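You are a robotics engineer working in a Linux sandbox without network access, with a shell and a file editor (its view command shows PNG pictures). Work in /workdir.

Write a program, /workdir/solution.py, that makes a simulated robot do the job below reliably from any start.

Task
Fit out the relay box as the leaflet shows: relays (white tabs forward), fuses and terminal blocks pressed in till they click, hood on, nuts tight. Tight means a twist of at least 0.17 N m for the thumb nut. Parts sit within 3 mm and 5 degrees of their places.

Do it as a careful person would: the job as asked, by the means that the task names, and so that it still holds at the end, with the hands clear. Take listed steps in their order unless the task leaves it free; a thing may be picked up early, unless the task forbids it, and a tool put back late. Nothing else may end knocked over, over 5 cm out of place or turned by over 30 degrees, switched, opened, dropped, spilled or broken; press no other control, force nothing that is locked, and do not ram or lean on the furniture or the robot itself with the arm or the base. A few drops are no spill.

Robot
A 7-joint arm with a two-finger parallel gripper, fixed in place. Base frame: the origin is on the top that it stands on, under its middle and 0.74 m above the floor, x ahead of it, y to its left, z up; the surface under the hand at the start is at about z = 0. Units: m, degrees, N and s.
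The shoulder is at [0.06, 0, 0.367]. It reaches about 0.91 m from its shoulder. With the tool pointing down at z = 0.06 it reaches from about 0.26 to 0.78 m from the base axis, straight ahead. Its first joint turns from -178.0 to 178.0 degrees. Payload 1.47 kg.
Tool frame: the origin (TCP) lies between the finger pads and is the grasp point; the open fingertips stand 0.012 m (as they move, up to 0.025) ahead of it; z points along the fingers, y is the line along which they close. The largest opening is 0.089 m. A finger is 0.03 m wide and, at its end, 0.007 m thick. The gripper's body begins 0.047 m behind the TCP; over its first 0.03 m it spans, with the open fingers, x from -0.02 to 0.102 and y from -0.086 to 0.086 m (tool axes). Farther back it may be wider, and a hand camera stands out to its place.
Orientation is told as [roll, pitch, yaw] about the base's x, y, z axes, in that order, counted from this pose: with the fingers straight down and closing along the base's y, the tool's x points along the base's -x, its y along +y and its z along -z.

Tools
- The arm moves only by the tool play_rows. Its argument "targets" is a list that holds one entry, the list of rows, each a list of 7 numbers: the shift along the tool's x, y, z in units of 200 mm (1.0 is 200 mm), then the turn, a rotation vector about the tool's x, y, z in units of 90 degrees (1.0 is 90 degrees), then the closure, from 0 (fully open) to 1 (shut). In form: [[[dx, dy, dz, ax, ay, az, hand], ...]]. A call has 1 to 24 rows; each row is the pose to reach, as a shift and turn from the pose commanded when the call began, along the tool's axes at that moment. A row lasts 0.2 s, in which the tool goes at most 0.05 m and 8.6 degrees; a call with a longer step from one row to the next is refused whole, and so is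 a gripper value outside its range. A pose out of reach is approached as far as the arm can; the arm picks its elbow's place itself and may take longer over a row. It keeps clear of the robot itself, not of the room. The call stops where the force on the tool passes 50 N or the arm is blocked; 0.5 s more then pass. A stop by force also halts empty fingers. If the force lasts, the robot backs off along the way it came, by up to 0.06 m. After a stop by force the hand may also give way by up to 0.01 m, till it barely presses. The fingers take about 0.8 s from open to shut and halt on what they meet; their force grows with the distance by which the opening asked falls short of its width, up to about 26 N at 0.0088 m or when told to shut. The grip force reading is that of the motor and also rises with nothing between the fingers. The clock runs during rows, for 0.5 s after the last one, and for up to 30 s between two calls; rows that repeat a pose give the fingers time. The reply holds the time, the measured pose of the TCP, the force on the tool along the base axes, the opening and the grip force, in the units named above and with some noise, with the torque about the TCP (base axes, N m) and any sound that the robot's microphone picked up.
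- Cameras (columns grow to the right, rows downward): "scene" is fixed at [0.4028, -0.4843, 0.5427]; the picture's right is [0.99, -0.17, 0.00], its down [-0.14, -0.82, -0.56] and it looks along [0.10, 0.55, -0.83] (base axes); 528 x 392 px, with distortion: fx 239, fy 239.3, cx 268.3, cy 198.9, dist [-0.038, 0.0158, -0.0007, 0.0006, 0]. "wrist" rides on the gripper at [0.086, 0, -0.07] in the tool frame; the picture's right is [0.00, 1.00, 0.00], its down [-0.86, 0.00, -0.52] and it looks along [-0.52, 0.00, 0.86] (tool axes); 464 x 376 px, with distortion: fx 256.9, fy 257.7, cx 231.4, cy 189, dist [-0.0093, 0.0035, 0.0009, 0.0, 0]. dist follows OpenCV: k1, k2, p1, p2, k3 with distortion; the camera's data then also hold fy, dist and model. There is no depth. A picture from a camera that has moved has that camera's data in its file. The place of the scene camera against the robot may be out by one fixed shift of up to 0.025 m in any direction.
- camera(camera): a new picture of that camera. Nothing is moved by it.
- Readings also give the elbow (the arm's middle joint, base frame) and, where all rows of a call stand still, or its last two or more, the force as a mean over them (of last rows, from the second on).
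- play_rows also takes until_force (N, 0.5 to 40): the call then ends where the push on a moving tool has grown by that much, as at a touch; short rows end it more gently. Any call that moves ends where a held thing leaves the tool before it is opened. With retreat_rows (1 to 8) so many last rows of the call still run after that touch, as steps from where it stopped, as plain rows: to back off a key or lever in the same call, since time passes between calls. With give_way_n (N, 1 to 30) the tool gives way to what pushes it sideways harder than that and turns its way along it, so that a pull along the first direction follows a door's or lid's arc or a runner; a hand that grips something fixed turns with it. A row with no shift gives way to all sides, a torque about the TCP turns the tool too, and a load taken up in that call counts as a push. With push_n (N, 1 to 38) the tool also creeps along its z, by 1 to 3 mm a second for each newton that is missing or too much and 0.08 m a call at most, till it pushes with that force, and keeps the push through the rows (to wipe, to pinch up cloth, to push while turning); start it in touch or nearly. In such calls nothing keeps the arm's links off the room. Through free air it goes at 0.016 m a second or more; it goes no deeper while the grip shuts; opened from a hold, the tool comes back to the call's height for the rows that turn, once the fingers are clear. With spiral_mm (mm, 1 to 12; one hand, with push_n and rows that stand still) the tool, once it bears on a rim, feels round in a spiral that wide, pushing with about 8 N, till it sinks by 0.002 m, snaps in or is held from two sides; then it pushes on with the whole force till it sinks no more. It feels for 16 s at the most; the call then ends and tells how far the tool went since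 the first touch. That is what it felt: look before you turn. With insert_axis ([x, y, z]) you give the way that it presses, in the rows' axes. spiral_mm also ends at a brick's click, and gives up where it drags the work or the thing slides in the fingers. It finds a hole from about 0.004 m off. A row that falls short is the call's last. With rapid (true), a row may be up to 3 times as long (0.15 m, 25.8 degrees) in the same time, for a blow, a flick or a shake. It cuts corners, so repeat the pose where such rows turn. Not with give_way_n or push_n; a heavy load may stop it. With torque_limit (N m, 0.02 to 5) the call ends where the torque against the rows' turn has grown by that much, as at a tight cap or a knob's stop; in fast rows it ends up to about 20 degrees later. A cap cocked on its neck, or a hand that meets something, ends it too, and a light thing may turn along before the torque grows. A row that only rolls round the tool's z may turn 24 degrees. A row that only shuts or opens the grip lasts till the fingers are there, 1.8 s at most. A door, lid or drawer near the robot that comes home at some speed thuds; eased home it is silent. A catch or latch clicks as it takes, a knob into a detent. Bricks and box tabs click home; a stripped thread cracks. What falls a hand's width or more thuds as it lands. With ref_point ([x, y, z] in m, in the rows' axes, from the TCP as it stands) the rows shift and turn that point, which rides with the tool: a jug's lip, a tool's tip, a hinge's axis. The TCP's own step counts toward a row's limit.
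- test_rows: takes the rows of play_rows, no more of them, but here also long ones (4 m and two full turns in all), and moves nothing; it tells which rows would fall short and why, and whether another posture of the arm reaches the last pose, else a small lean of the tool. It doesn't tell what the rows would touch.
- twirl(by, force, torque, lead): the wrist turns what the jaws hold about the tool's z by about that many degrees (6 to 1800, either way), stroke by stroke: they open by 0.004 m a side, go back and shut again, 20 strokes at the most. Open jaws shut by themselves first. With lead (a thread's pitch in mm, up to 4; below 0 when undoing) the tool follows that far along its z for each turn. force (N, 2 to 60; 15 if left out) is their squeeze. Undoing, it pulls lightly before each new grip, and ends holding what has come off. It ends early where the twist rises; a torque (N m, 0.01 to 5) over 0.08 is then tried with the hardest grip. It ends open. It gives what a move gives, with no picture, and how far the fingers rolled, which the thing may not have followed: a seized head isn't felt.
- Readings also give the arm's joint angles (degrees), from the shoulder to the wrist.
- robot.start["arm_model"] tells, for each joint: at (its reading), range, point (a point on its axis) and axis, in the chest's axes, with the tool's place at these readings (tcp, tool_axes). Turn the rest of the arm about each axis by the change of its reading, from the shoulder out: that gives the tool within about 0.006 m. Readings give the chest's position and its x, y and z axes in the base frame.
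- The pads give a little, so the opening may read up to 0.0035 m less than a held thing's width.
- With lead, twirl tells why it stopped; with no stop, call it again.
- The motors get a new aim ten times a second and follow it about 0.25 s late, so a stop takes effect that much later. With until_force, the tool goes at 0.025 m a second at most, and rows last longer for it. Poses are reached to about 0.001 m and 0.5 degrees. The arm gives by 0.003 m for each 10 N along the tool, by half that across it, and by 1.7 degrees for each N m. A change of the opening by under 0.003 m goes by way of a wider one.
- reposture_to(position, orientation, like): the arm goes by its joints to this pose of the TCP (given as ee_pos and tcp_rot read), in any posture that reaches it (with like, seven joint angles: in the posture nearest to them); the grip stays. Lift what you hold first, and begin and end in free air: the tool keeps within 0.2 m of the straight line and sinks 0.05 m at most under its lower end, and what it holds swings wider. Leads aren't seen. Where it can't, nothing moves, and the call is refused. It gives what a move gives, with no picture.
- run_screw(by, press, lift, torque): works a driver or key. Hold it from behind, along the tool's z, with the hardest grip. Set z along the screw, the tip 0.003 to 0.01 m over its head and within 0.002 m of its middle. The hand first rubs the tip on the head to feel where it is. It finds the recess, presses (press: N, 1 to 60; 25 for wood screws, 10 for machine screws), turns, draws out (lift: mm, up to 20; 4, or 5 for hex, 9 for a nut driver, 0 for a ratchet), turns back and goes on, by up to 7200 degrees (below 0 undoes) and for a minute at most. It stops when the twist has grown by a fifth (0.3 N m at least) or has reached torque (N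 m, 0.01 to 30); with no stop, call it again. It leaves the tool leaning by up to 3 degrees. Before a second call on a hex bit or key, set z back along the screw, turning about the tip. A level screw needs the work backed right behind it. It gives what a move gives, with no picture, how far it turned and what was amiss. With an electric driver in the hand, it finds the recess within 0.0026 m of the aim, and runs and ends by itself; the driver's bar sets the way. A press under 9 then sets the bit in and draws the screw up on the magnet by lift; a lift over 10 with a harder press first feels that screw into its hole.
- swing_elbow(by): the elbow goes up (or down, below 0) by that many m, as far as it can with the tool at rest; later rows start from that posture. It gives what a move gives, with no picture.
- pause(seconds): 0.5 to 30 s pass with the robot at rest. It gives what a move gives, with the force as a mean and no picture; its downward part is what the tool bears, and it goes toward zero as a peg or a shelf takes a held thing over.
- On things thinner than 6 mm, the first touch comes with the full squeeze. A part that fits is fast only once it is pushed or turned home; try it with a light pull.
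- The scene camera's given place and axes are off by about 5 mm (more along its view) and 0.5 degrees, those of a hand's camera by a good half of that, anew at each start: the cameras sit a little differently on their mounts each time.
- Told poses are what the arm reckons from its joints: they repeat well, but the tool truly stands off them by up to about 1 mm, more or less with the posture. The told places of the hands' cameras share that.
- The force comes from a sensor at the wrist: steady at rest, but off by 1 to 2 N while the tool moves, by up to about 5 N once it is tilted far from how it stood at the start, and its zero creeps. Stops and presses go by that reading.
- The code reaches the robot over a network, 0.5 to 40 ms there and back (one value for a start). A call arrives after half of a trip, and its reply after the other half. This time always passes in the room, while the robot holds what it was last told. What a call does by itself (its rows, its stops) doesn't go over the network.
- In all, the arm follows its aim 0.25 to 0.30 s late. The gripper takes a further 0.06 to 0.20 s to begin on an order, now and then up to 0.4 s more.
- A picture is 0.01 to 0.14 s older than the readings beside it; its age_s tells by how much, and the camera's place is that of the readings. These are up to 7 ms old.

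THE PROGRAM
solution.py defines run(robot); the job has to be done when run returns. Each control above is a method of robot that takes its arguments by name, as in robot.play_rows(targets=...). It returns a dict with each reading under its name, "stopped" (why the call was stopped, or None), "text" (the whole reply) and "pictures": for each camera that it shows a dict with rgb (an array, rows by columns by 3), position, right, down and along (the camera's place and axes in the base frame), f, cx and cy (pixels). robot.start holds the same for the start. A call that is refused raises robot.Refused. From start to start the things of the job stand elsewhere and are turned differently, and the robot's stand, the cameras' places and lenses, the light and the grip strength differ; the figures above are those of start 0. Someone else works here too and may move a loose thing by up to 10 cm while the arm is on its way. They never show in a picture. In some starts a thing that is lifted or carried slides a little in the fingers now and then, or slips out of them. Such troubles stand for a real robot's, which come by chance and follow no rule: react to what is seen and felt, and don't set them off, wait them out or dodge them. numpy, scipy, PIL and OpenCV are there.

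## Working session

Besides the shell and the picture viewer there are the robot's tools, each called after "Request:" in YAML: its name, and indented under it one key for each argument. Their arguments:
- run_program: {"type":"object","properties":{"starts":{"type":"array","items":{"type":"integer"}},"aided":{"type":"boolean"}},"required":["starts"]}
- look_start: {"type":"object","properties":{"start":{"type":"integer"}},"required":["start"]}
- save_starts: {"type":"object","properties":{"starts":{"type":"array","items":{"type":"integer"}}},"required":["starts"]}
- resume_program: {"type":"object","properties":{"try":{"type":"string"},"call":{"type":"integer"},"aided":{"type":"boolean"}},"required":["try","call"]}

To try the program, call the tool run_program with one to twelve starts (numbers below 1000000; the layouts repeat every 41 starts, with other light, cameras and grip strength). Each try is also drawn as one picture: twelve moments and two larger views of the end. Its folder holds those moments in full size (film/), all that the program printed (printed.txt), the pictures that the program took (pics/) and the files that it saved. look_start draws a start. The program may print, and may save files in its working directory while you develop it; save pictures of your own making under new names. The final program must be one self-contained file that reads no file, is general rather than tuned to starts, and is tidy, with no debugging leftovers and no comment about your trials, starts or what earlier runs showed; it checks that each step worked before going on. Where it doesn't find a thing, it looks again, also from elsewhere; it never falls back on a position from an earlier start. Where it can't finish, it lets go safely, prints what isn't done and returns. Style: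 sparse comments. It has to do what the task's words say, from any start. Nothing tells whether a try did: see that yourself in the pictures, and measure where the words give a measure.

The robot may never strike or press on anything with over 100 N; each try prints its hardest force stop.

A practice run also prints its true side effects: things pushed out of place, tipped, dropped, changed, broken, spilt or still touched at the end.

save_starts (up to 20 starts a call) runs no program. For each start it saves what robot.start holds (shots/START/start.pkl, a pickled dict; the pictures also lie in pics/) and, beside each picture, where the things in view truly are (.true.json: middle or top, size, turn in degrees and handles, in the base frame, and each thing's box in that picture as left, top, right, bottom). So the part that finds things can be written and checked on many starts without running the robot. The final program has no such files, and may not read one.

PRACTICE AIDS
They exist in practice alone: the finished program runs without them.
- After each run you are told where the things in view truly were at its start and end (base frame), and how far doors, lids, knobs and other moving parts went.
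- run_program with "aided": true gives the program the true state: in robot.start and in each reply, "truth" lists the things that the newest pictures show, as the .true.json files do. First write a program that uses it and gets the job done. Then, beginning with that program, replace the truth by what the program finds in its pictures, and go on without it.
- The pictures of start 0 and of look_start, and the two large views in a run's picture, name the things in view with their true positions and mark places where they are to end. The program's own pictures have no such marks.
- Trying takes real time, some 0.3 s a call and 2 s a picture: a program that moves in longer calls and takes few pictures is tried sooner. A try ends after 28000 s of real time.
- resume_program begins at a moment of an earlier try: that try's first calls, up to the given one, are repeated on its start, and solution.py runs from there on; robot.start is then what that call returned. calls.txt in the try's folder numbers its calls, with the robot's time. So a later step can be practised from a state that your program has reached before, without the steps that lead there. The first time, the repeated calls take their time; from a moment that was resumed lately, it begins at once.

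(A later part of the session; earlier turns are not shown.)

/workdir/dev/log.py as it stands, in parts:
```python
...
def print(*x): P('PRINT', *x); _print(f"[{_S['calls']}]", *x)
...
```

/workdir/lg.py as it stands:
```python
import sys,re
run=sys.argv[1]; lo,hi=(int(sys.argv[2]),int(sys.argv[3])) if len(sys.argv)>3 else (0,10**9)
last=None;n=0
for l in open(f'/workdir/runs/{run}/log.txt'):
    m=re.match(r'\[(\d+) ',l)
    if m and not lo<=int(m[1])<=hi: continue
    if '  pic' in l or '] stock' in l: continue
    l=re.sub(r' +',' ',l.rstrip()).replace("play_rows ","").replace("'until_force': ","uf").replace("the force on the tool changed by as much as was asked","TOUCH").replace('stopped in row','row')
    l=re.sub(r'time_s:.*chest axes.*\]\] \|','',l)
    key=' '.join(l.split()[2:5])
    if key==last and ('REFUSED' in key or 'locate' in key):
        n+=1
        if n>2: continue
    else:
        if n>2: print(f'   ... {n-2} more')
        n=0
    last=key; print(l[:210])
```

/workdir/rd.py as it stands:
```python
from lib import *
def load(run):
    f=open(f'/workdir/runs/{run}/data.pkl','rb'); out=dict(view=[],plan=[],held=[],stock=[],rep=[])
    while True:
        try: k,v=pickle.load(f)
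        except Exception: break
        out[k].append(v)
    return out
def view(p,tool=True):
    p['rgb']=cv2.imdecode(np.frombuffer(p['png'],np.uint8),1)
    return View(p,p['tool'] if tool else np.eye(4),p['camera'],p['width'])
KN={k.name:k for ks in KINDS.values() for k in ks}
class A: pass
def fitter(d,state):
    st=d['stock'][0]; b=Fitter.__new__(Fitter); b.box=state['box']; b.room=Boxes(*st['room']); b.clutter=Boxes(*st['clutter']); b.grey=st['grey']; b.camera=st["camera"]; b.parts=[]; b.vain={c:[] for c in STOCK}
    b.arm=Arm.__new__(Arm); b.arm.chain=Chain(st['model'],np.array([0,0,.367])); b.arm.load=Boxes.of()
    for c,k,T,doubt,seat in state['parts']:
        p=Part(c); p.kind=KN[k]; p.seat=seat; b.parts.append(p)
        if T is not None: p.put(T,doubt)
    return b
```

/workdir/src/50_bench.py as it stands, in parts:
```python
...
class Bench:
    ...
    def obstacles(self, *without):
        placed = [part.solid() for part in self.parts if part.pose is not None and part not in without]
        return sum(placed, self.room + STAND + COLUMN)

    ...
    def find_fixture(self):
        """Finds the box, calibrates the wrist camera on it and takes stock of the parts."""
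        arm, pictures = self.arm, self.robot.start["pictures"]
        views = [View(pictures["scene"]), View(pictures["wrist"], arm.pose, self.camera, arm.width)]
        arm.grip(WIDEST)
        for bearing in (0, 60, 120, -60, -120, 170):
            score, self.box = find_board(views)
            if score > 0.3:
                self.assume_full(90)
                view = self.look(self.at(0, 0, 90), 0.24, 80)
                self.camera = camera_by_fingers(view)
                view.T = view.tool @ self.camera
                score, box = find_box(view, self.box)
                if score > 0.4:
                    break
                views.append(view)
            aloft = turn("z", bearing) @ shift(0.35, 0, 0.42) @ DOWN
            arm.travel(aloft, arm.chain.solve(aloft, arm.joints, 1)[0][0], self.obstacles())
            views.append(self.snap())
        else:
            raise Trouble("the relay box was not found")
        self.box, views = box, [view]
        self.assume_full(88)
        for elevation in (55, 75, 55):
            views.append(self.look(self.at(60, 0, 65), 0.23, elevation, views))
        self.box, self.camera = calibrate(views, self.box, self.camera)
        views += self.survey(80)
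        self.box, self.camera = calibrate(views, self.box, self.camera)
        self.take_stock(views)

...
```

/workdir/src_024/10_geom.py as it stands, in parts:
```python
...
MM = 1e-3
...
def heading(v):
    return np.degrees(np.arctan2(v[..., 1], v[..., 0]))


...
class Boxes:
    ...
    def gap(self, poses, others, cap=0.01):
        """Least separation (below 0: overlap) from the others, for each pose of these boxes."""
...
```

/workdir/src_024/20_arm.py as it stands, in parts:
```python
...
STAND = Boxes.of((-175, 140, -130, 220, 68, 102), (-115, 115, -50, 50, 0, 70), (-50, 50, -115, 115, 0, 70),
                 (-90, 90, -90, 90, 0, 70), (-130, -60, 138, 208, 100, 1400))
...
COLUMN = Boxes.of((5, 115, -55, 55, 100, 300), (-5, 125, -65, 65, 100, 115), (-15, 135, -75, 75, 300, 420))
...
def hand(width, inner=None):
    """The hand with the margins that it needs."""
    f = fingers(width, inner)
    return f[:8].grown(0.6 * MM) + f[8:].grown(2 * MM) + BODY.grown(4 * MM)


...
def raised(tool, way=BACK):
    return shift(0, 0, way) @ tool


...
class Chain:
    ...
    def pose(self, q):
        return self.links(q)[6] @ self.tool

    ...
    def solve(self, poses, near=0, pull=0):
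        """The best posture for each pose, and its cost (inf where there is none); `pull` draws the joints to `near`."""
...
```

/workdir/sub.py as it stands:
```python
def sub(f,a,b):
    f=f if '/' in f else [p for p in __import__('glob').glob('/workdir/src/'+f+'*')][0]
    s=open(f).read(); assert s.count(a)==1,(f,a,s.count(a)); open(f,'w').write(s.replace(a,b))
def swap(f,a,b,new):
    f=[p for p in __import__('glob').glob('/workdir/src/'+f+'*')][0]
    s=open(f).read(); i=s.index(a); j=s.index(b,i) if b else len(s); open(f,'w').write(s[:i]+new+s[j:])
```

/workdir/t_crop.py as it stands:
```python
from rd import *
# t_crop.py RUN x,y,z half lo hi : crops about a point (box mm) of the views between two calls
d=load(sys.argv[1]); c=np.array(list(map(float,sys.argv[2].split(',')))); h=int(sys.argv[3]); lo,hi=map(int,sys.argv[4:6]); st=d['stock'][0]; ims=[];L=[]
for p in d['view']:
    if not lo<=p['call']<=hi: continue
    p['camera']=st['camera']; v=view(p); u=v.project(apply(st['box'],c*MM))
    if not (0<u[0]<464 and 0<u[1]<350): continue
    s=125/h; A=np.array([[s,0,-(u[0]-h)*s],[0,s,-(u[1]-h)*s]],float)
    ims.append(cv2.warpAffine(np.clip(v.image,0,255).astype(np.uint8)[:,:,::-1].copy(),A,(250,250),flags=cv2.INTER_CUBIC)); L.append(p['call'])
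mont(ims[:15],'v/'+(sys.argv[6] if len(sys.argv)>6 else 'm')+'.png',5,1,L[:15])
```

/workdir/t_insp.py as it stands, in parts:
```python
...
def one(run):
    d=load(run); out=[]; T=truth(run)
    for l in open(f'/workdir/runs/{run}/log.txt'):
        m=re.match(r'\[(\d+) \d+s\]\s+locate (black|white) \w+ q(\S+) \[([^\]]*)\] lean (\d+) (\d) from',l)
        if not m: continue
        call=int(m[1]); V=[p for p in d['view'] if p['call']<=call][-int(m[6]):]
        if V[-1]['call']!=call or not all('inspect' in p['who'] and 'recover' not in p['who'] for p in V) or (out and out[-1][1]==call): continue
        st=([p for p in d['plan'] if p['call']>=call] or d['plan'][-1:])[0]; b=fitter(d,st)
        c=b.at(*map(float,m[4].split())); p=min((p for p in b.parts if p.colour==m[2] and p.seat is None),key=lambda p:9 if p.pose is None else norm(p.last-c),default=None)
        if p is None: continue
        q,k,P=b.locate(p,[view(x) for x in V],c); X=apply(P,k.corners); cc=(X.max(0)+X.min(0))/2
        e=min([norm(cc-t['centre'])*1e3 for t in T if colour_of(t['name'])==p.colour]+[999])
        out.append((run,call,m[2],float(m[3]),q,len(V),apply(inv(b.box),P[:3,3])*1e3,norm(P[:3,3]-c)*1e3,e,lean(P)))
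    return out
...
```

View /workdir/v/m.png

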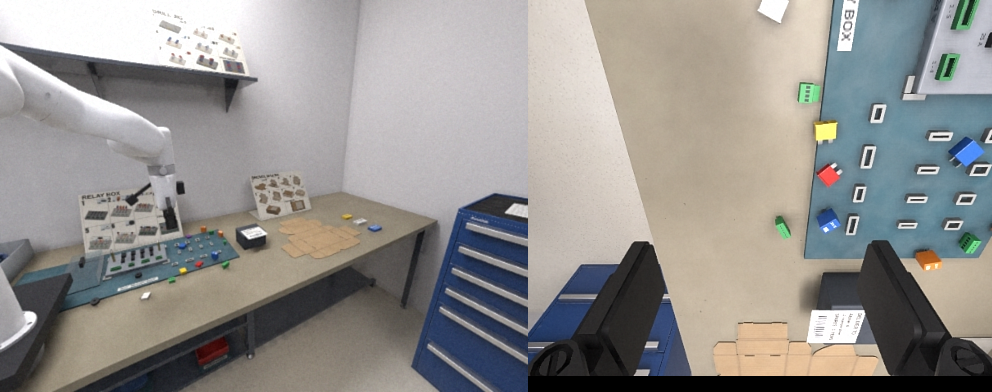

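```bash
cd /workdir; export OMP_NUM_THREADS=1 OPENBLAS_NUM_THREADS=1; python - <<'E'
from sub import *
sub('50','if score > 0.3:','if score > 0.25:')
E
sed -n 515,545p runs/024_start200/calls.txt | cut -c1-250; cat > t_nb.py <<'E'
from rd import *
np.set_printoptions(precision=0,suppress=True,linewidth=200)
run=sys.argv[1]; lo,hi=map(int,sys.argv[2:4]); d=load(run); st=d['stock'][0]; b=fitter(d,st); ch=b.arm.chain
print(ch.range.T); print(ch.points*1e3)
for r in d['rep']:
    if lo<=r['call']<=hi:
        T=ch.pose(np.array(r['like'])); print(r['call'],r['q0'],'like',np.array(r['like']),'got',r.get('q1'),T[:3,3]*1e3,'yaw %.0f'%heading(T[:3,0]),'gap %.0f'%(1e3*ch.gap(np.array(r['like']),b.obstacles())),'hand %.0f'%(1e3*hand(.033).gap(T,STAND+COLUMN,.1)[0]))
for p in d['view']:
    if lo<=p['call']<=hi and 'confirm' in p['who']:
        T=p['tool']; print('confirm',p['call'],T[:3,3]*1e3,'yaw %.0f'%heading(T[:3,0]),[(round(T[2,3]*1e3-dz),round(1e3*hand(.033).gap(raised(T,-dz*MM),STAND+COLUMN,.1)[0]),*[(x[0],round(ch.gap(x[0],STAND+COLUMN)*1e3)) for x in ch.solve(raised(T,-dz*MM))[:1]]) for dz in (14,40)])
E
python t_nb.py 024_start200 517 604
```

```text
515 997.0 s reposture_to
516 997.0 s camera
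517 999.5 s play_rows
518 1003.7 s reposture_to
519 1004.6 s reposture_to
520 1006.0 s play_rows
521 1007.0 s reposture_to
522 1007.7 s play_rows
523 1008.7 s reposture_to
524 1009.5 s play_rows
525 1010.4 s reposture_to
526 1011.2 s play_rows
527 1012.2 s reposture_to
528 1012.9 s play_rows
529 1013.9 s reposture_to
530 1014.7 s play_rows
531 1016.9 s reposture_to
532 1018.5 s play_rows
533 1018.5 s camera
534 1022.6 s reposture_to
535 1023.8 s play_rows
536 1023.8 s camera
537 1026.4 s play_rows
538 1027.7 s play_rows
539 1031.8 s reposture_to
540 1033.8 s play_rows
541 1033.8 s camera
542 1034.9 s play_rows
543 1035.7 s play_rows
544 1037.2 s play_rows
545 1039.1 s reposture_to
[[-175. -116. -175.   -3. -175.  -95. -175.]
 [ 175.  118.  175.  181.  175.  178.  175.]]
[[  60.    0.  367.]
 [  60.    0.  367.]
 [  60.   -0.  660.]
 [ 112.   -0.  660.]
 [  35.   -0. 1002.]
 [  35.   -0. 1002.]
 [ -41.   -0. 1099.]]
519 [-36.   6.  30. 160.   5.  41.  10.] like [ -17.  -13.   19.  159. -163.  -31.   67.] got [ -18.  -14.   19.  159. -163.  -31.   66.] [242.  45. 173.] yaw 100 gap 42 hand 26
520 [ -18.  -14.   19.  159. -163.  -31.   66.] like [ -16.  -14.   18.  159. -172.  -35.   70.] got [ -16.  -15.   18.  159. -172.  -35.   69.] [224.  18. 180.] yaw 105 gap 39 hand 18
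522 [ -44.   -1.   48.  160. -176.  -20.   76.] like [ -42.   -4.   44.  160. -172.  -23.   70.] got [ -44.   -4.   46.  160. -172.  -23.   69.] [224.  18. 130.] yaw 105 gap 39 hand 18
524 [ -45.   -1.   49.  160. -176.  -21.   76.] like [ -42.   -4.   44.  160. -172.  -23.   70.] got [ -45.   -5.   47.  160. -171.  -23.   69.] [224.  18. 130.] yaw 105 gap 39 hand 18
526 [ -46.   -1.   50.  160. -176.  -21.   76.] like [ -42.   -4.   44.  160. -172.  -23.   70.] got [ -46.   -5.   48.  160. -171.  -23.   68.] [224.  18. 130.] yaw 105 gap 39 hand 18
528 [ -47.   -1.   52.  160. -176.  -21.   76.] like [ -42.   -4.   44.  160. -172.  -23.   70.] got [ -47.   -5.   49.  160. -171.  -23.   68.] [224.  18. 130.] yaw 105 gap 39 hand 18
530 [ -48.   -1.   53.  160. -176.  -21.   76.] like [ -42.   -4.   44.  160. -172.  -23.   70.] got [ -48.   -5.   50.  160. -170.  -23.   67.] [224.  18. 130.] yaw 105 gap 39 hand 18
532 [ -50.   -1.   54.  160. -176.  -21.   76.] like [ -19.   17.   -4.  151. -156.  -27.   14.] got [ -19.   17.   -5.  151. -155.  -27.   13.] [234.   2.  96.] yaw 120 gap 78 hand 42
535 [ -19.   17.   -4.  151. -155.  -27.   13.] like [-44.  -5.  49. 158.   7.  52.  -2.] got [-40.  -4.  44. 158.   6.  52.  -1.] [265.  17. 130.] yaw 0 gap 88 hand 99
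540 [-40.  -4.  44. 158.   6.  52.  -1.] like [ 54.  -4. -44. 160. 172. -23. -38.] got [ 50.  -4. -41. 160. 173. -23. -39.] [224.  18. 130.] yaw -125 gap 39 hand 16
546 [112. -14. -90. 165. 137. -21.   8.] like [113. -18. -89. 168. 124. -22. -42.] got [112. -21. -88. 168. 121. -24. -39.] [226.  14.  98.] yaw -60 gap 16 hand 18
549 [112. -21. -88. 168. 121. -24. -39.] like [103.   9. -72. 165.  -9.  36. -22.] got [ 99.   7. -68. 165. -11.  36. -20.] [245.  53.  87.] yaw 60 gap 40 hand 47
553 [ 91. -19. -67. 163. -38.  57.  -1.] like [ 52.  -4. -43. 160. 172. -23. -74.] got [ 54.  -4. -43. 160. 172. -23. -72.] [224.  18. 130.] yaw -90 gap 39 hand 30
562 [113. -18. -89. 167. 124. -22. -43.] like [103.   8. -72. 165.  -9.  36. -22.] got [ 99.   7. -68. 165. -12.  36. -20.] [245.  52.  87.] yaw 60 gap 40 hand 48
566 [ 91. -19. -67. 163. -38.  57.  -1.] like [ 56.  -5. -46. 160. 171. -23. -98.] got [ 58.  -5. -48. 160. 171. -23. -96.] [224.  18. 130.] yaw -64 gap 39 hand 17
575 [114. -17. -90. 167. 126. -21. -65.] like [103.   9. -72. 165.  -9.  36. -22.] got [100.   7. -69. 165. -11.  36. -20.] [245.  53.  87.] yaw 60 gap 40 hand 47
578 [100.   7. -69. 165. -11.  36. -20.] like [ -43.   -5.   46.  160. -172.  -23.  106.] got [ -44.   -5.   46.  160. -171.  -23.  105.] [224.  18. 130.] yaw 69 gap 39 hand 16
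580 [ -45.   -2.   50.  160. -176.  -20.  112.] like [ -43.   -5.   46.  160. -172.  -23.  106.] got [ -44.   -5.   47.  160. -171.  -23.  104.] [224.  18. 130.] yaw 69 gap 39 hand 16
582 [ -46.   -1.   51.  160. -176.  -20.  112.] like [ -43.   -5.   46.  160. -172.  -23.  106.] got [ -45.   -5.   48.  161. -171.  -23.  104.] [224.  18. 130.] yaw 69 gap 39 hand 16
584 [ -47.   -2.   51.  160. -176.  -20.  112.] like [ -43.   -5.   46.  160. -172.  -23.  106.] got [ -46.   -5.   48.  161. -170.  -23.  104.] [224.  18. 130.] yaw 69 gap 39 hand 16
586 [ -48.   -2.   52.  160. -176.  -20.  112.] like [ -43.   -5.   46.  160. -172.  -23.  106.] got [ -47.   -5.   48.  161. -170.  -23.  103.] [224.  18. 130.] yaw 69 gap 39 hand 16
588 [ -48.   -2.   53.  160. -176.  -20.  112.] like [ -43.   -5.   46.  160. -172.  -23.  106.] got [ -47.   -5.   49.  161. -170.  -23.  103.] [224.  18. 130.] yaw 69 gap 39 hand 16
590 [ -49.   -2.   53.  160. -176.  -20.  112.] like [ -19.   17.   -4.  151. -156.  -27.   14.] got [ -18.   17.   -4.  151. -155.  -27.   14.] [234.   2.  95.] yaw 120 gap 78 hand 41
593 [ -19.   17.   -4.  151. -155.  -27.   14.] like [-44.  -5.  48. 158.   7.  52.  -2.] got [-40.  -5.  45. 158.   6.  52.  -1.] [264.  17. 130.] yaw 0 gap 88 hand 99
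597 [-41.   9.  42. 158.  -8.  42.   9.] like [ -17.  -15.   19.  159. -172.  -35.  138.] got [ -21.  -15.   22.  159. -170.  -35.  136.] [224.  18. 180.] yaw 37 gap 39 hand 17
599 [ -40.   -2.   44.  161. -176.  -20.  145.] like [  22.   10.  -25.  161. -157.  -11.  118.] got [  21.   10.  -23.  161. -159.  -11.  121.] [224.  18.  77.] yaw 37 gap 39 hand 19
confirm 542 [224.  18.  77.] yaw -125 [(63, 16, (array([  10.,   11.,  -23.,  165., -133.,   -6., -114.]), 38)), (37, 5, (array([ 34.,  18.,  -8., 164., 134.,   3.,  18.]), 24))]
confirm 555 [224.  18.  77.] yaw -90 [(63, 12, (array([  2.,  11.,  23., 165., 132.,  -6., -18.]), 24)), (37, 12, (array([ -20.,   18.,    6.,  164., -134.,    3., -150.]), 39))]
confirm 568 [224.  18.  78.] yaw -64 [(64, 13, (array([  1.,  12.,  24., 165., 134.,  -7., -46.]), 29)), (38, 13, (array([ 33.,  18.,  -6., 164., 133.,   3., -42.]), 24))]
confirm 600 [224.  18.  78.] yaw 36 [(64, 26, (array([   1.,   11.,   24.,  165.,  133.,   -6., -146.]), 26)), (38, 19, (array([ -22.,   18.,    8.,  164., -133.,    3.,   82.]), 36))]
```

```bash
cd /workdir; grep -H PRINT runs/02[04]_start*/log.txt | grep -v "fitted out" | sed 's/runs\///; s/\/log.txt//' | cut -c1-170 | grep -v start175; grep -H END runs/024_start*/log.txt | cut -c1-100
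```

```text
020_start102:[0 0s] PRINT Stopped: no place to look from
020_start102:[1 6s] PRINT Not fitted: hood, blue relay, blue relay, orange relay, orange relay, 6-way block, 6-way block, 6-way block, 6-way block, red fuse, yellow fuse,
020_start106:[0 0s] PRINT Stopped: no place to look from
020_start106:[1 6s] PRINT Not fitted: hood, blue relay, blue relay, orange relay, orange relay, 6-way block, 6-way block, 6-way block, 6-way block, red fuse, yellow fuse,
020_start111:[372 626s] PRINT 6-way block: it would not click in
020_start111:[413 735s] PRINT 4-way block: it would not click in
020_start117:[421 696s] PRINT black nut: it is no longer where it was
020_start118:[70 131s] PRINT blue relay: the held thing left the tool; the commanded pose is now the measured one
020_start118:[509 824s] PRINT hood: the held thing left the tool; the commanded pose is now the measured one
020_start118:[549 890s] PRINT black nut: the fingers met something
020_start96:[145 264s] PRINT red fuse: the fingers met something
020_start96:[158 286s] PRINT red fuse: the fingers met something
020_start96:[170 303s] PRINT red fuse: the fingers met something
020_start96:[182 322s] PRINT red fuse: the fingers met something
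020_start96:[352 629s] PRINT white fuse: no clear way
020_start99:[34 74s] PRINT blue relay: it slipped out of the fingers
020_start99:[144 257s] PRINT orange relay: the held thing left the tool; the commanded pose is now the measured one
020_start99:[547 948s] PRINT hood: it would not go on
020_start99:[621 1228s] PRINT black nut: the held thing left the tool; the commanded pose is now the measured one
024_start172:[238 415s] PRINT purple fuse: it slipped out of the fingers
024_start172:[240 418s] PRINT purple fuse: stopped in row 1: the held thing left the tool; the commanded pose is now the measured one
024_start178:[261 498s] PRINT purple fuse: the held thing left the tool; the commanded pose is now the measured one
024_start193:[99 196s] PRINT orange relay: the held thing left the tool; the commanded pose is now the measured one
024_start197:[298 539s] PRINT purple fuse: it slipped out of the fingers
024_start197:[300 542s] PRINT purple fuse: the held thing left the tool; the commanded pose is now the measured one
024_start198:[375 648s] PRINT 4-way block: it slipped out of the fingers
024_start198:[414 717s] PRINT 3-way block: the held thing left the tool; the commanded pose is now the measured one
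024_start200:[531 1015s] PRINT black nut: no clear way
024_start200:[545 1037s] PRINT black nut: the fingers met something
024_start200:[558 1059s] PRINT black nut: the fingers met something
024_start200:[571 1080s] PRINT black nut: the fingers met something
024_start200:[589 1103s] PRINT black nut: no clear way
runs/024_start164/log.txt:[470 1079s] END cpu 128 []
runs/024_start169/log.txt:[516 1152s] END cpu 127 []
runs/024_start172/log.txt:[472 1088s] END cpu 129 []
runs/024_start175/log.txt:[758 1433s] END cpu 488 ['hood', '4-way block', '6-way block', '3-way bloc
runs/024_start178/log.txt:[538 1250s] END cpu 159 []
runs/024_start184/log.txt:[536 1163s] END cpu 132 []
runs/024_start188/log.txt:[565 1270s] END cpu 141 []
runs/024_start193/log.txt:[585 1251s] END cpu 155 []
runs/024_start197/log.txt:[563 1251s] END cpu 156 []
runs/024_start198/log.txt:[593 1286s] END cpu 158 []
runs/024_start200/log.txt:[618 1303s] END cpu 143 []
runs/024_start201/log.txt:[550 1188s] END cpu 140 []
```

```bash
cd /workdir; for a in "024_start172 226 250" "024_start178 248 268" "024_start197 285 306" "024_start193 88 105" "024_start198 362 380" "024_start198 402 420" "020_start96 132 160"; do echo "== $a"; python lg.py $a | cut -c1-170; done
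```

```text
== 024_start172 226 250
[227 400s] {uf4} [335.3 103.7 37.7] F [-0.2 -0.3 0. ] w35.9
[229 403s] {uf7} [341.1 92.4 76.1] F [ 0.2 -0.1 -0.3] w27.9
[229 403s] took w27.9 [-0.4 0. -0.1 -0. 0.2 0.1]
[237 414s] in hand [0. 0. 0. 0. 0. 0.] w27.9
[238 415s] PRINT purple fuse: it slipped out of the fingers
[239 417s] pause {'seconds': 1} [291.3 -20.3 64.5] F [ 0.2 -0.1 -0.1] w0.0
[240 418s] {} [292.6 -18.5 66.7] F [1.9 0.9 1.7] w0.0 row 1: the held thing left the tool; the commanded pose is now t
[240 418s] PRINT purple fuse: row 1: the held thing left the tool; the commanded pose is now the measured one
[246 427s] locate purple fuse q0.81 [314.3 -20.2 27.8] lean 0 2 from 4
[250 432s] locate purple fuse q0.76 [314.4 -19.7 28.1] lean 0 2 from 1
[250 432s] PLAN purple fuse seat c5 w12+8 tilt 0/0 [314.4 -19.7 28.1] -> [18. -3. 48.]
== 024_start178 248 268
[250 476s] locate purple fuse q0.75 [-160.2 -260.6 5. ] lean 90 2 from 1
[250 476s] shown black nut 0.28 s0.55 [0. 0. 0. 0. 0. 0.]
[250 476s] PLAN purple fuse stand c14 w28+8 tilt 35/55 [-160.2 -260.6 5. ] -> [265. -20. 28.]
[254 484s] shown purple fuse 1.0 s0.62 [-0. 0.1 -0. 0. 0. -0.1]
[256 488s] {uf4} [-166.5 -268.7 30.1] F [-0.1 0.3 -0.2] w35.6
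[258 491s] {uf7} [-174. -278.9 68.5] F [-0.2 0. -0.3] w28.1
[258 491s] took w28.1 [ 0. 0. -0.1 0.1 -0.1 0.1]
[261 498s] reposture_to {} [179.3 -17.4 127.6] F [ 0. 0.2 -0.5] w0.0 the held thing left the tool; the commanded pose is now the measured one
[261 498s] swing False [ 75. 28. -17. 126. -26. 71. 136.] [ 71. 26. -20. 131. -25. 71. 158.]
[261 498s] PRINT purple fuse: the held thing left the tool; the commanded pose is now the measured one
[262 499s] pause {'seconds': 1} [178.8 -17.7 127.5] F [ 0.4 0.3 -0.6] w0.0
[267 507s] locate purple fuse q0.74 [144.4 -13.3 17.9] lean 63 2 from 2
== 024_start197 285 306
[286 515s] locate purple fuse q0.75 [ 220.4 -339.7 6. ] lean 87 2 from 1
[286 515s] PLAN purple fuse stand c11 w28+8 tilt 57/30 [ 220.4 -339.7 6. ] -> [165. -20. 28.]
[291 524s] shown purple fuse 0.96 s0.72 [-0. 0.3 -0. -0. 0. -0.1]
[293 528s] {uf4} [ 209.3 -339.4 28. ] F [1.2 1.4 1.6] w35.7
[295 531s] {uf7} [ 189.9 -339.7 62.7] F [0.8 1.1 1.3] w27.5
[295 531s] took w27.5 [-0.6 0. 0.1 -0.1 -0. -0.1]
[298 539s] PRINT purple fuse: it slipped out of the fingers
[299 540s] pause {'seconds': 1} [186.6 -20.2 79.8] F [ 1.7 0.1 -2.1] w0.0
[300 542s] reposture_to {} [186.5 -20.3 79.6] F [ 1.5 0.3 -2. ] w0.0 the held thing left the tool; the commanded pose is now the measured one
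[300 542s] swing False [-28. 56. 12. 75. 3. 76. 25.] [-22. 17. 9. 129. -13. 19. 18.]
[300 542s] PRINT purple fuse: the held thing left the tool; the commanded pose is now the measured one
[305 549s] locate purple fuse q0.74 [193.3 -14.7 13.8] lean 87 2 from 4
== 024_start193 88 105
[90 179s] locate orange relay q0.81 [ 336.8 -131.3 28.9] lean 0 2 from 1
[90 179s] PLAN orange relay seat c6 w16+8 tilt 0/0 [ 336.8 -131.3 28.9] -> [18. 43. 51.]
[93 185s] shown orange relay 0.9 s0.73 [-0.6 -0.2 0. 0. 0. -0.1]
[95 188s] {uf4} [ 336.7 -132. 50.5] F [-0.1 -0.1 0.2] w23.5
[97 192s] {uf7} [ 336.9 -131.8 90.7] F [-0.4 -0.2 -0.8] w16.0
[97 192s] took w16.0 [-0.2 0. 0.4 0.2 -0.1 0.1]
[99 196s] reposture_to {} [ 79.2 37.1 176.7] F [-0.4 0.1 -0.4] w0.0 the held thing left the tool; the commanded pose is now the measured one
[99 196s] swing False [ 4. 16. -5. 123. 2. 40. 115.] [ 8. 10. -4. 132. 1. 39. 138.]
[99 196s] PRINT orange relay: the held thing left the tool; the commanded pose is now the measured one
[100 198s] pause {'seconds': 1} [ 81.4 35.7 176.9] F [-0.3 -0.2 -0.2] w0.0
[105 205s] locate orange relay q0.75 [236.4 7.6 15.5] lean 90 2 from 3
== 024_start198 362 380
[363 633s] PLAN 4-way block seat c5 w13+8 tilt 0/0 [ 255. -110. 25.5] -> [ 80. -53. 45.5]
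[367 637s] shown 4-way block 0.96 s0.69 [ 1. -0.4 -0. 0. 0. -0.1]
[369 641s] {uf4} [ 256.3 -111.1 44.6] F [-0.1 0. 0.1] w21.1
[371 644s] {uf7} [ 255.8 -111.4 84.7] F [0. 0. 0.] w13.2
[371 644s] took w13.2 [-0.4 0. -0.1 -0.1 0. 0.2]
[373 646s] in hand [0. 0. 0. 0. 0. 0.] w13.2
[375 648s] {uf3} [ 80.8 -53.5 81.8] F [-0.3 0.2 -0.1] w0.0 row 3: the held thing left the tool; the commanded pose is now t
[375 648s] PRINT 4-way block: it slipped out of the fingers
[376 650s] pause {'seconds': 1} [ 80.8 -53.5 81.8] F [-0.1 0.1 0. ] w0.0
== 024_start198 402 420
[405 699s] locate green 3 q0.80 [373.4 -54.1 23.6] lean 0 2 from 1
[405 699s] PLAN 3-way block seat c7 w13+8 tilt 0/0 [373.4 -54.1 23.6] -> [-22. -53. 45.5]
[408 708s] shown 3-way block 1.0 s0.68 [ 0.1 -0.2 -0. 0. -0. -0.1]
[410 711s] {uf4} [373.4 -54.3 43.1] F [0. 0. 0.3] w20.8
[412 715s] {uf7} [373.4 -54.3 83.2] F [ 0.1 -0.2 -0.1] w12.7
[412 715s] took w12.7 [-0.1 0. 0. 0.1 -0.3 -0.1]
[414 717s] reposture_to {} [372.8 -53.4 129.1] F [0.1 0.3 0.7] w0.0 the held thing left the tool; the commanded pose is now the measured one
[414 717s] swing False [ 24. 60. 1. 58. -0. 62. -44.] [ 58. 6. -7. 149. 1. 25. 50.]
[414 717s] PRINT 3-way block: the held thing left the tool; the commanded pose is now the measured one
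[415 718s] pause {'seconds': 1} [373.3 -54.2 129.9] F [0.1 0. 0.4] w0.0
[420 724s] locate green 3 q0.85 [373.7 -54.4 24.4] lean 0 2 from 7
== 020_start96 132 160
[138 245s] locate red fuse q0.66 [ -40.1 -140.2 16.3] lean 78 2 from 2
[138 245s] shown white fuse -0.97 s0.08 [0. 0. 0. 0. 0. 0.]
[138 245s] locate white fuse q0.00 [ 63.6 -200.6 11.2] lean 180 2 from 23
[138 245s] locate white fuse q0.00 [ -8.7 -226.4 19.3] lean 0 1 from 24
[138 245s] locate white fuse q0.49 [-135.8 -187.3 40.2] lean 106 1 from 11
   ... 3 more
[138 245s] PLAN red fuse stand c10 w28+8 tilt 34/45 [ -40.1 -140.2 16.3] -> [165. -20. 28.]
[142 259s] shown red fuse 1.0 s0.62 [ 0.3 0. 0. 0. -0. -0.3]
[144 262s] {uf4} [ -44.5 -147. 44. ] F [-0.4 0. 1.3] w36.5 row 8: TOUCH; th
[145 264s] PRINT red fuse: the fingers met something
[151 270s] locate red fuse q0.82 [ -40.2 -140.2 16.2] lean 77 2 from 0
[151 270s] shown yellow fuse -0.14 s0.47 [0. 0. 0. 0. 0. 0.]
[151 270s] locate yellow fuse q0.00 [-128.7 -181.2 19.1] lean 180 2 from 12
[151 270s] PLAN red fuse stand c11 w28+8 tilt 37/40 [ -40.2 -140.2 16.2] -> [315. -20. 28.]
[155 281s] shown red fuse 0.99 s0.78 [ 0.6 0.5 -0. 0. 0. 0.4]
[157 284s] {uf4} [ -44.7 -149.6 43.9] F [-0.1 -0.2 0.6] w36.9 row 8: TOUCH; th
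[158 286s] PRINT red fuse: the fingers met something
```

```bash
cd /workdir; export OMP_NUM_THREADS=1 OPENBLAS_NUM_THREADS=1; python lg.py 020_start96 100 137 | cut -c1-170;  python lg.py 020_start96 158 190 | cut -c1-170; grep -n "red fuse" runs/020_start96/log.txt | tail -12 | cut -c1-170; python t_crop.py 020_start96 -40,-145,12 70 130 185
```

```text
[101 191s] {uf4} [359.8 132.9 50.9] F [-0.1 0.3 0. ] w23.9
[103 194s] {uf7} [360.1 132.4 90.2] F [-0.1 -0.1 -0.4] w16.0
[103 194s] took w16.0 [ 0. 0. 0.4 0. 0.1 -0.2]
[107 199s] in hand [0. 0. 0. 0. 0. 0.] w16.0
[109 202s] {uf3} [18.4 43.4 82.5] F [ 0. 0.2 -0.2] w16.0
[110 206s] {'push_n': 25, 'spiral_mm': 4} [17.1 42.9 71.9] F [-0.5 -0.1 0.8] w16.0 row 3: it sank and bears again, or is held from two sides; the c snap [-0.0002, 0.0005,
[117 214s] locate red fuse q0.76 [342.3 50.1 13.3] lean 87 2 from 1
[117 214s] PLAN red fuse table c9 w28+8 tilt 3/0 [342.3 50.1 13.3] -> [ -40.1 -140. 14. ]
[121 221s] shown red fuse 0.98 s0.70 [ 0. -0.1 -0. -0. -0. -0.2]
[123 225s] {uf4} [349.9 38.6 34.4] F [-0.1 0.2 -0.1] w36.1
[125 228s] {uf7} [349.9 39. 74.6] F [-0.1 0.2 -0.3] w28.1
[125 228s] took w28.1 [-0.3 0. -0.2 0.1 -0.1 0.1]
[129 234s] in hand [0. 0. 0. 0. 0. 0.] w28.1
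[131 237s] {uf3} [ -40.6 -154.8 43.4] F [-0.4 0.3 0.7] w28.1 row 4: TOUCH; th
[158 286s] PRINT red fuse: the fingers met something
[163 291s] locate red fuse q0.65 [ -40.8 -140.4 15.9] lean 105 2 from 1
[163 291s] PLAN red fuse table c6 w28+8 tilt 8/10 [ -40.8 -140.4 15.9] -> [ -40.1 -140. 14. ]
[167 299s] shown red fuse 0.78 s0.44 [-0.1 -0.3 0. 0. 0. -0.1]
[169 302s] {uf4} [ -44.2 -135.8 39.5] F [0.1 0.1 0.6] w36.1 row 8: TOUCH; th
[170 303s] PRINT red fuse: the fingers met something
[175 309s] locate red fuse q0.81 [ -40.3 -139.7 16.6] lean 77 2 from 1
[175 309s] PLAN red fuse table c6 w28+8 tilt 10/5 [ -40.3 -139.7 16.6] -> [ -40.1 -140. 14. ]
[179 317s] shown red fuse 0.96 s0.81 [-0.1 0. -0. -0. 0. -0. ]
[181 321s] {uf4} [ -44.9 -135.2 40. ] F [-0.3 0.4 0.4] w36.5 row 9: TOUCH; th
[182 322s] PRINT red fuse: the fingers met something
[188 330s] locate yellow fuse q0.85 [-136.4 -185.2 11.3] lean 75 2 from 0
[188 330s] PLAN yellow fuse stand c11 w28+8 tilt 25/55 [-136.4 -185.2 11.3] -> [265. -20. 28.]
128:[179 317s]   shown red fuse 0.96 s0.81 [-0.1  0.  -0.  -0.   0.  -0. ]
130:[182 322s] PRINT red fuse: the fingers met something
270:[389 691s]   shown red fuse -0.27 s0.25 [0. 0. 0. 0. 0. 0.]
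271:[389 691s]   locate red fuse q0.61 [ -37.  -141.4   13.5] lean 87 2 from 5
297:[431 755s]   locate red fuse q0.73 [ -37.7 -141.5   13.7] lean 90 2 from 1
298:[431 755s] PLAN red fuse table c10 w28+8 tilt 35/35 [ -37.7 -141.5   13.7] -> [-120.1 -240.     6.6]
300:[435 766s]   shown red fuse -0.68 s0.63 [-0.4 -0.2 -0.  -0.  -0.  -0. ]
310:[454 793s]   locate red fuse q0.82 [-119.6 -238.7    5.4] lean 87 2 from 1
311:[454 793s] PLAN red fuse stand c12 w28+8 tilt 32/55 [-119.6 -238.7    5.4] -> [265. -20.  28.]
313:[458 800s]   shown red fuse 1.0 s0.72 [ 0.1 -0.1 -0.   0.  -0.  -0.1]
324:[474 826s] PLAN red fuse seat c5 w12+8 tilt 0/0 [265. -20.  28.] -> [-54.  -3.  48.]
326:[479 833s]   shown red fuse 0.99 s0.69 [-0.7  0.2  0.  -0.  -0.  -0. ]
```

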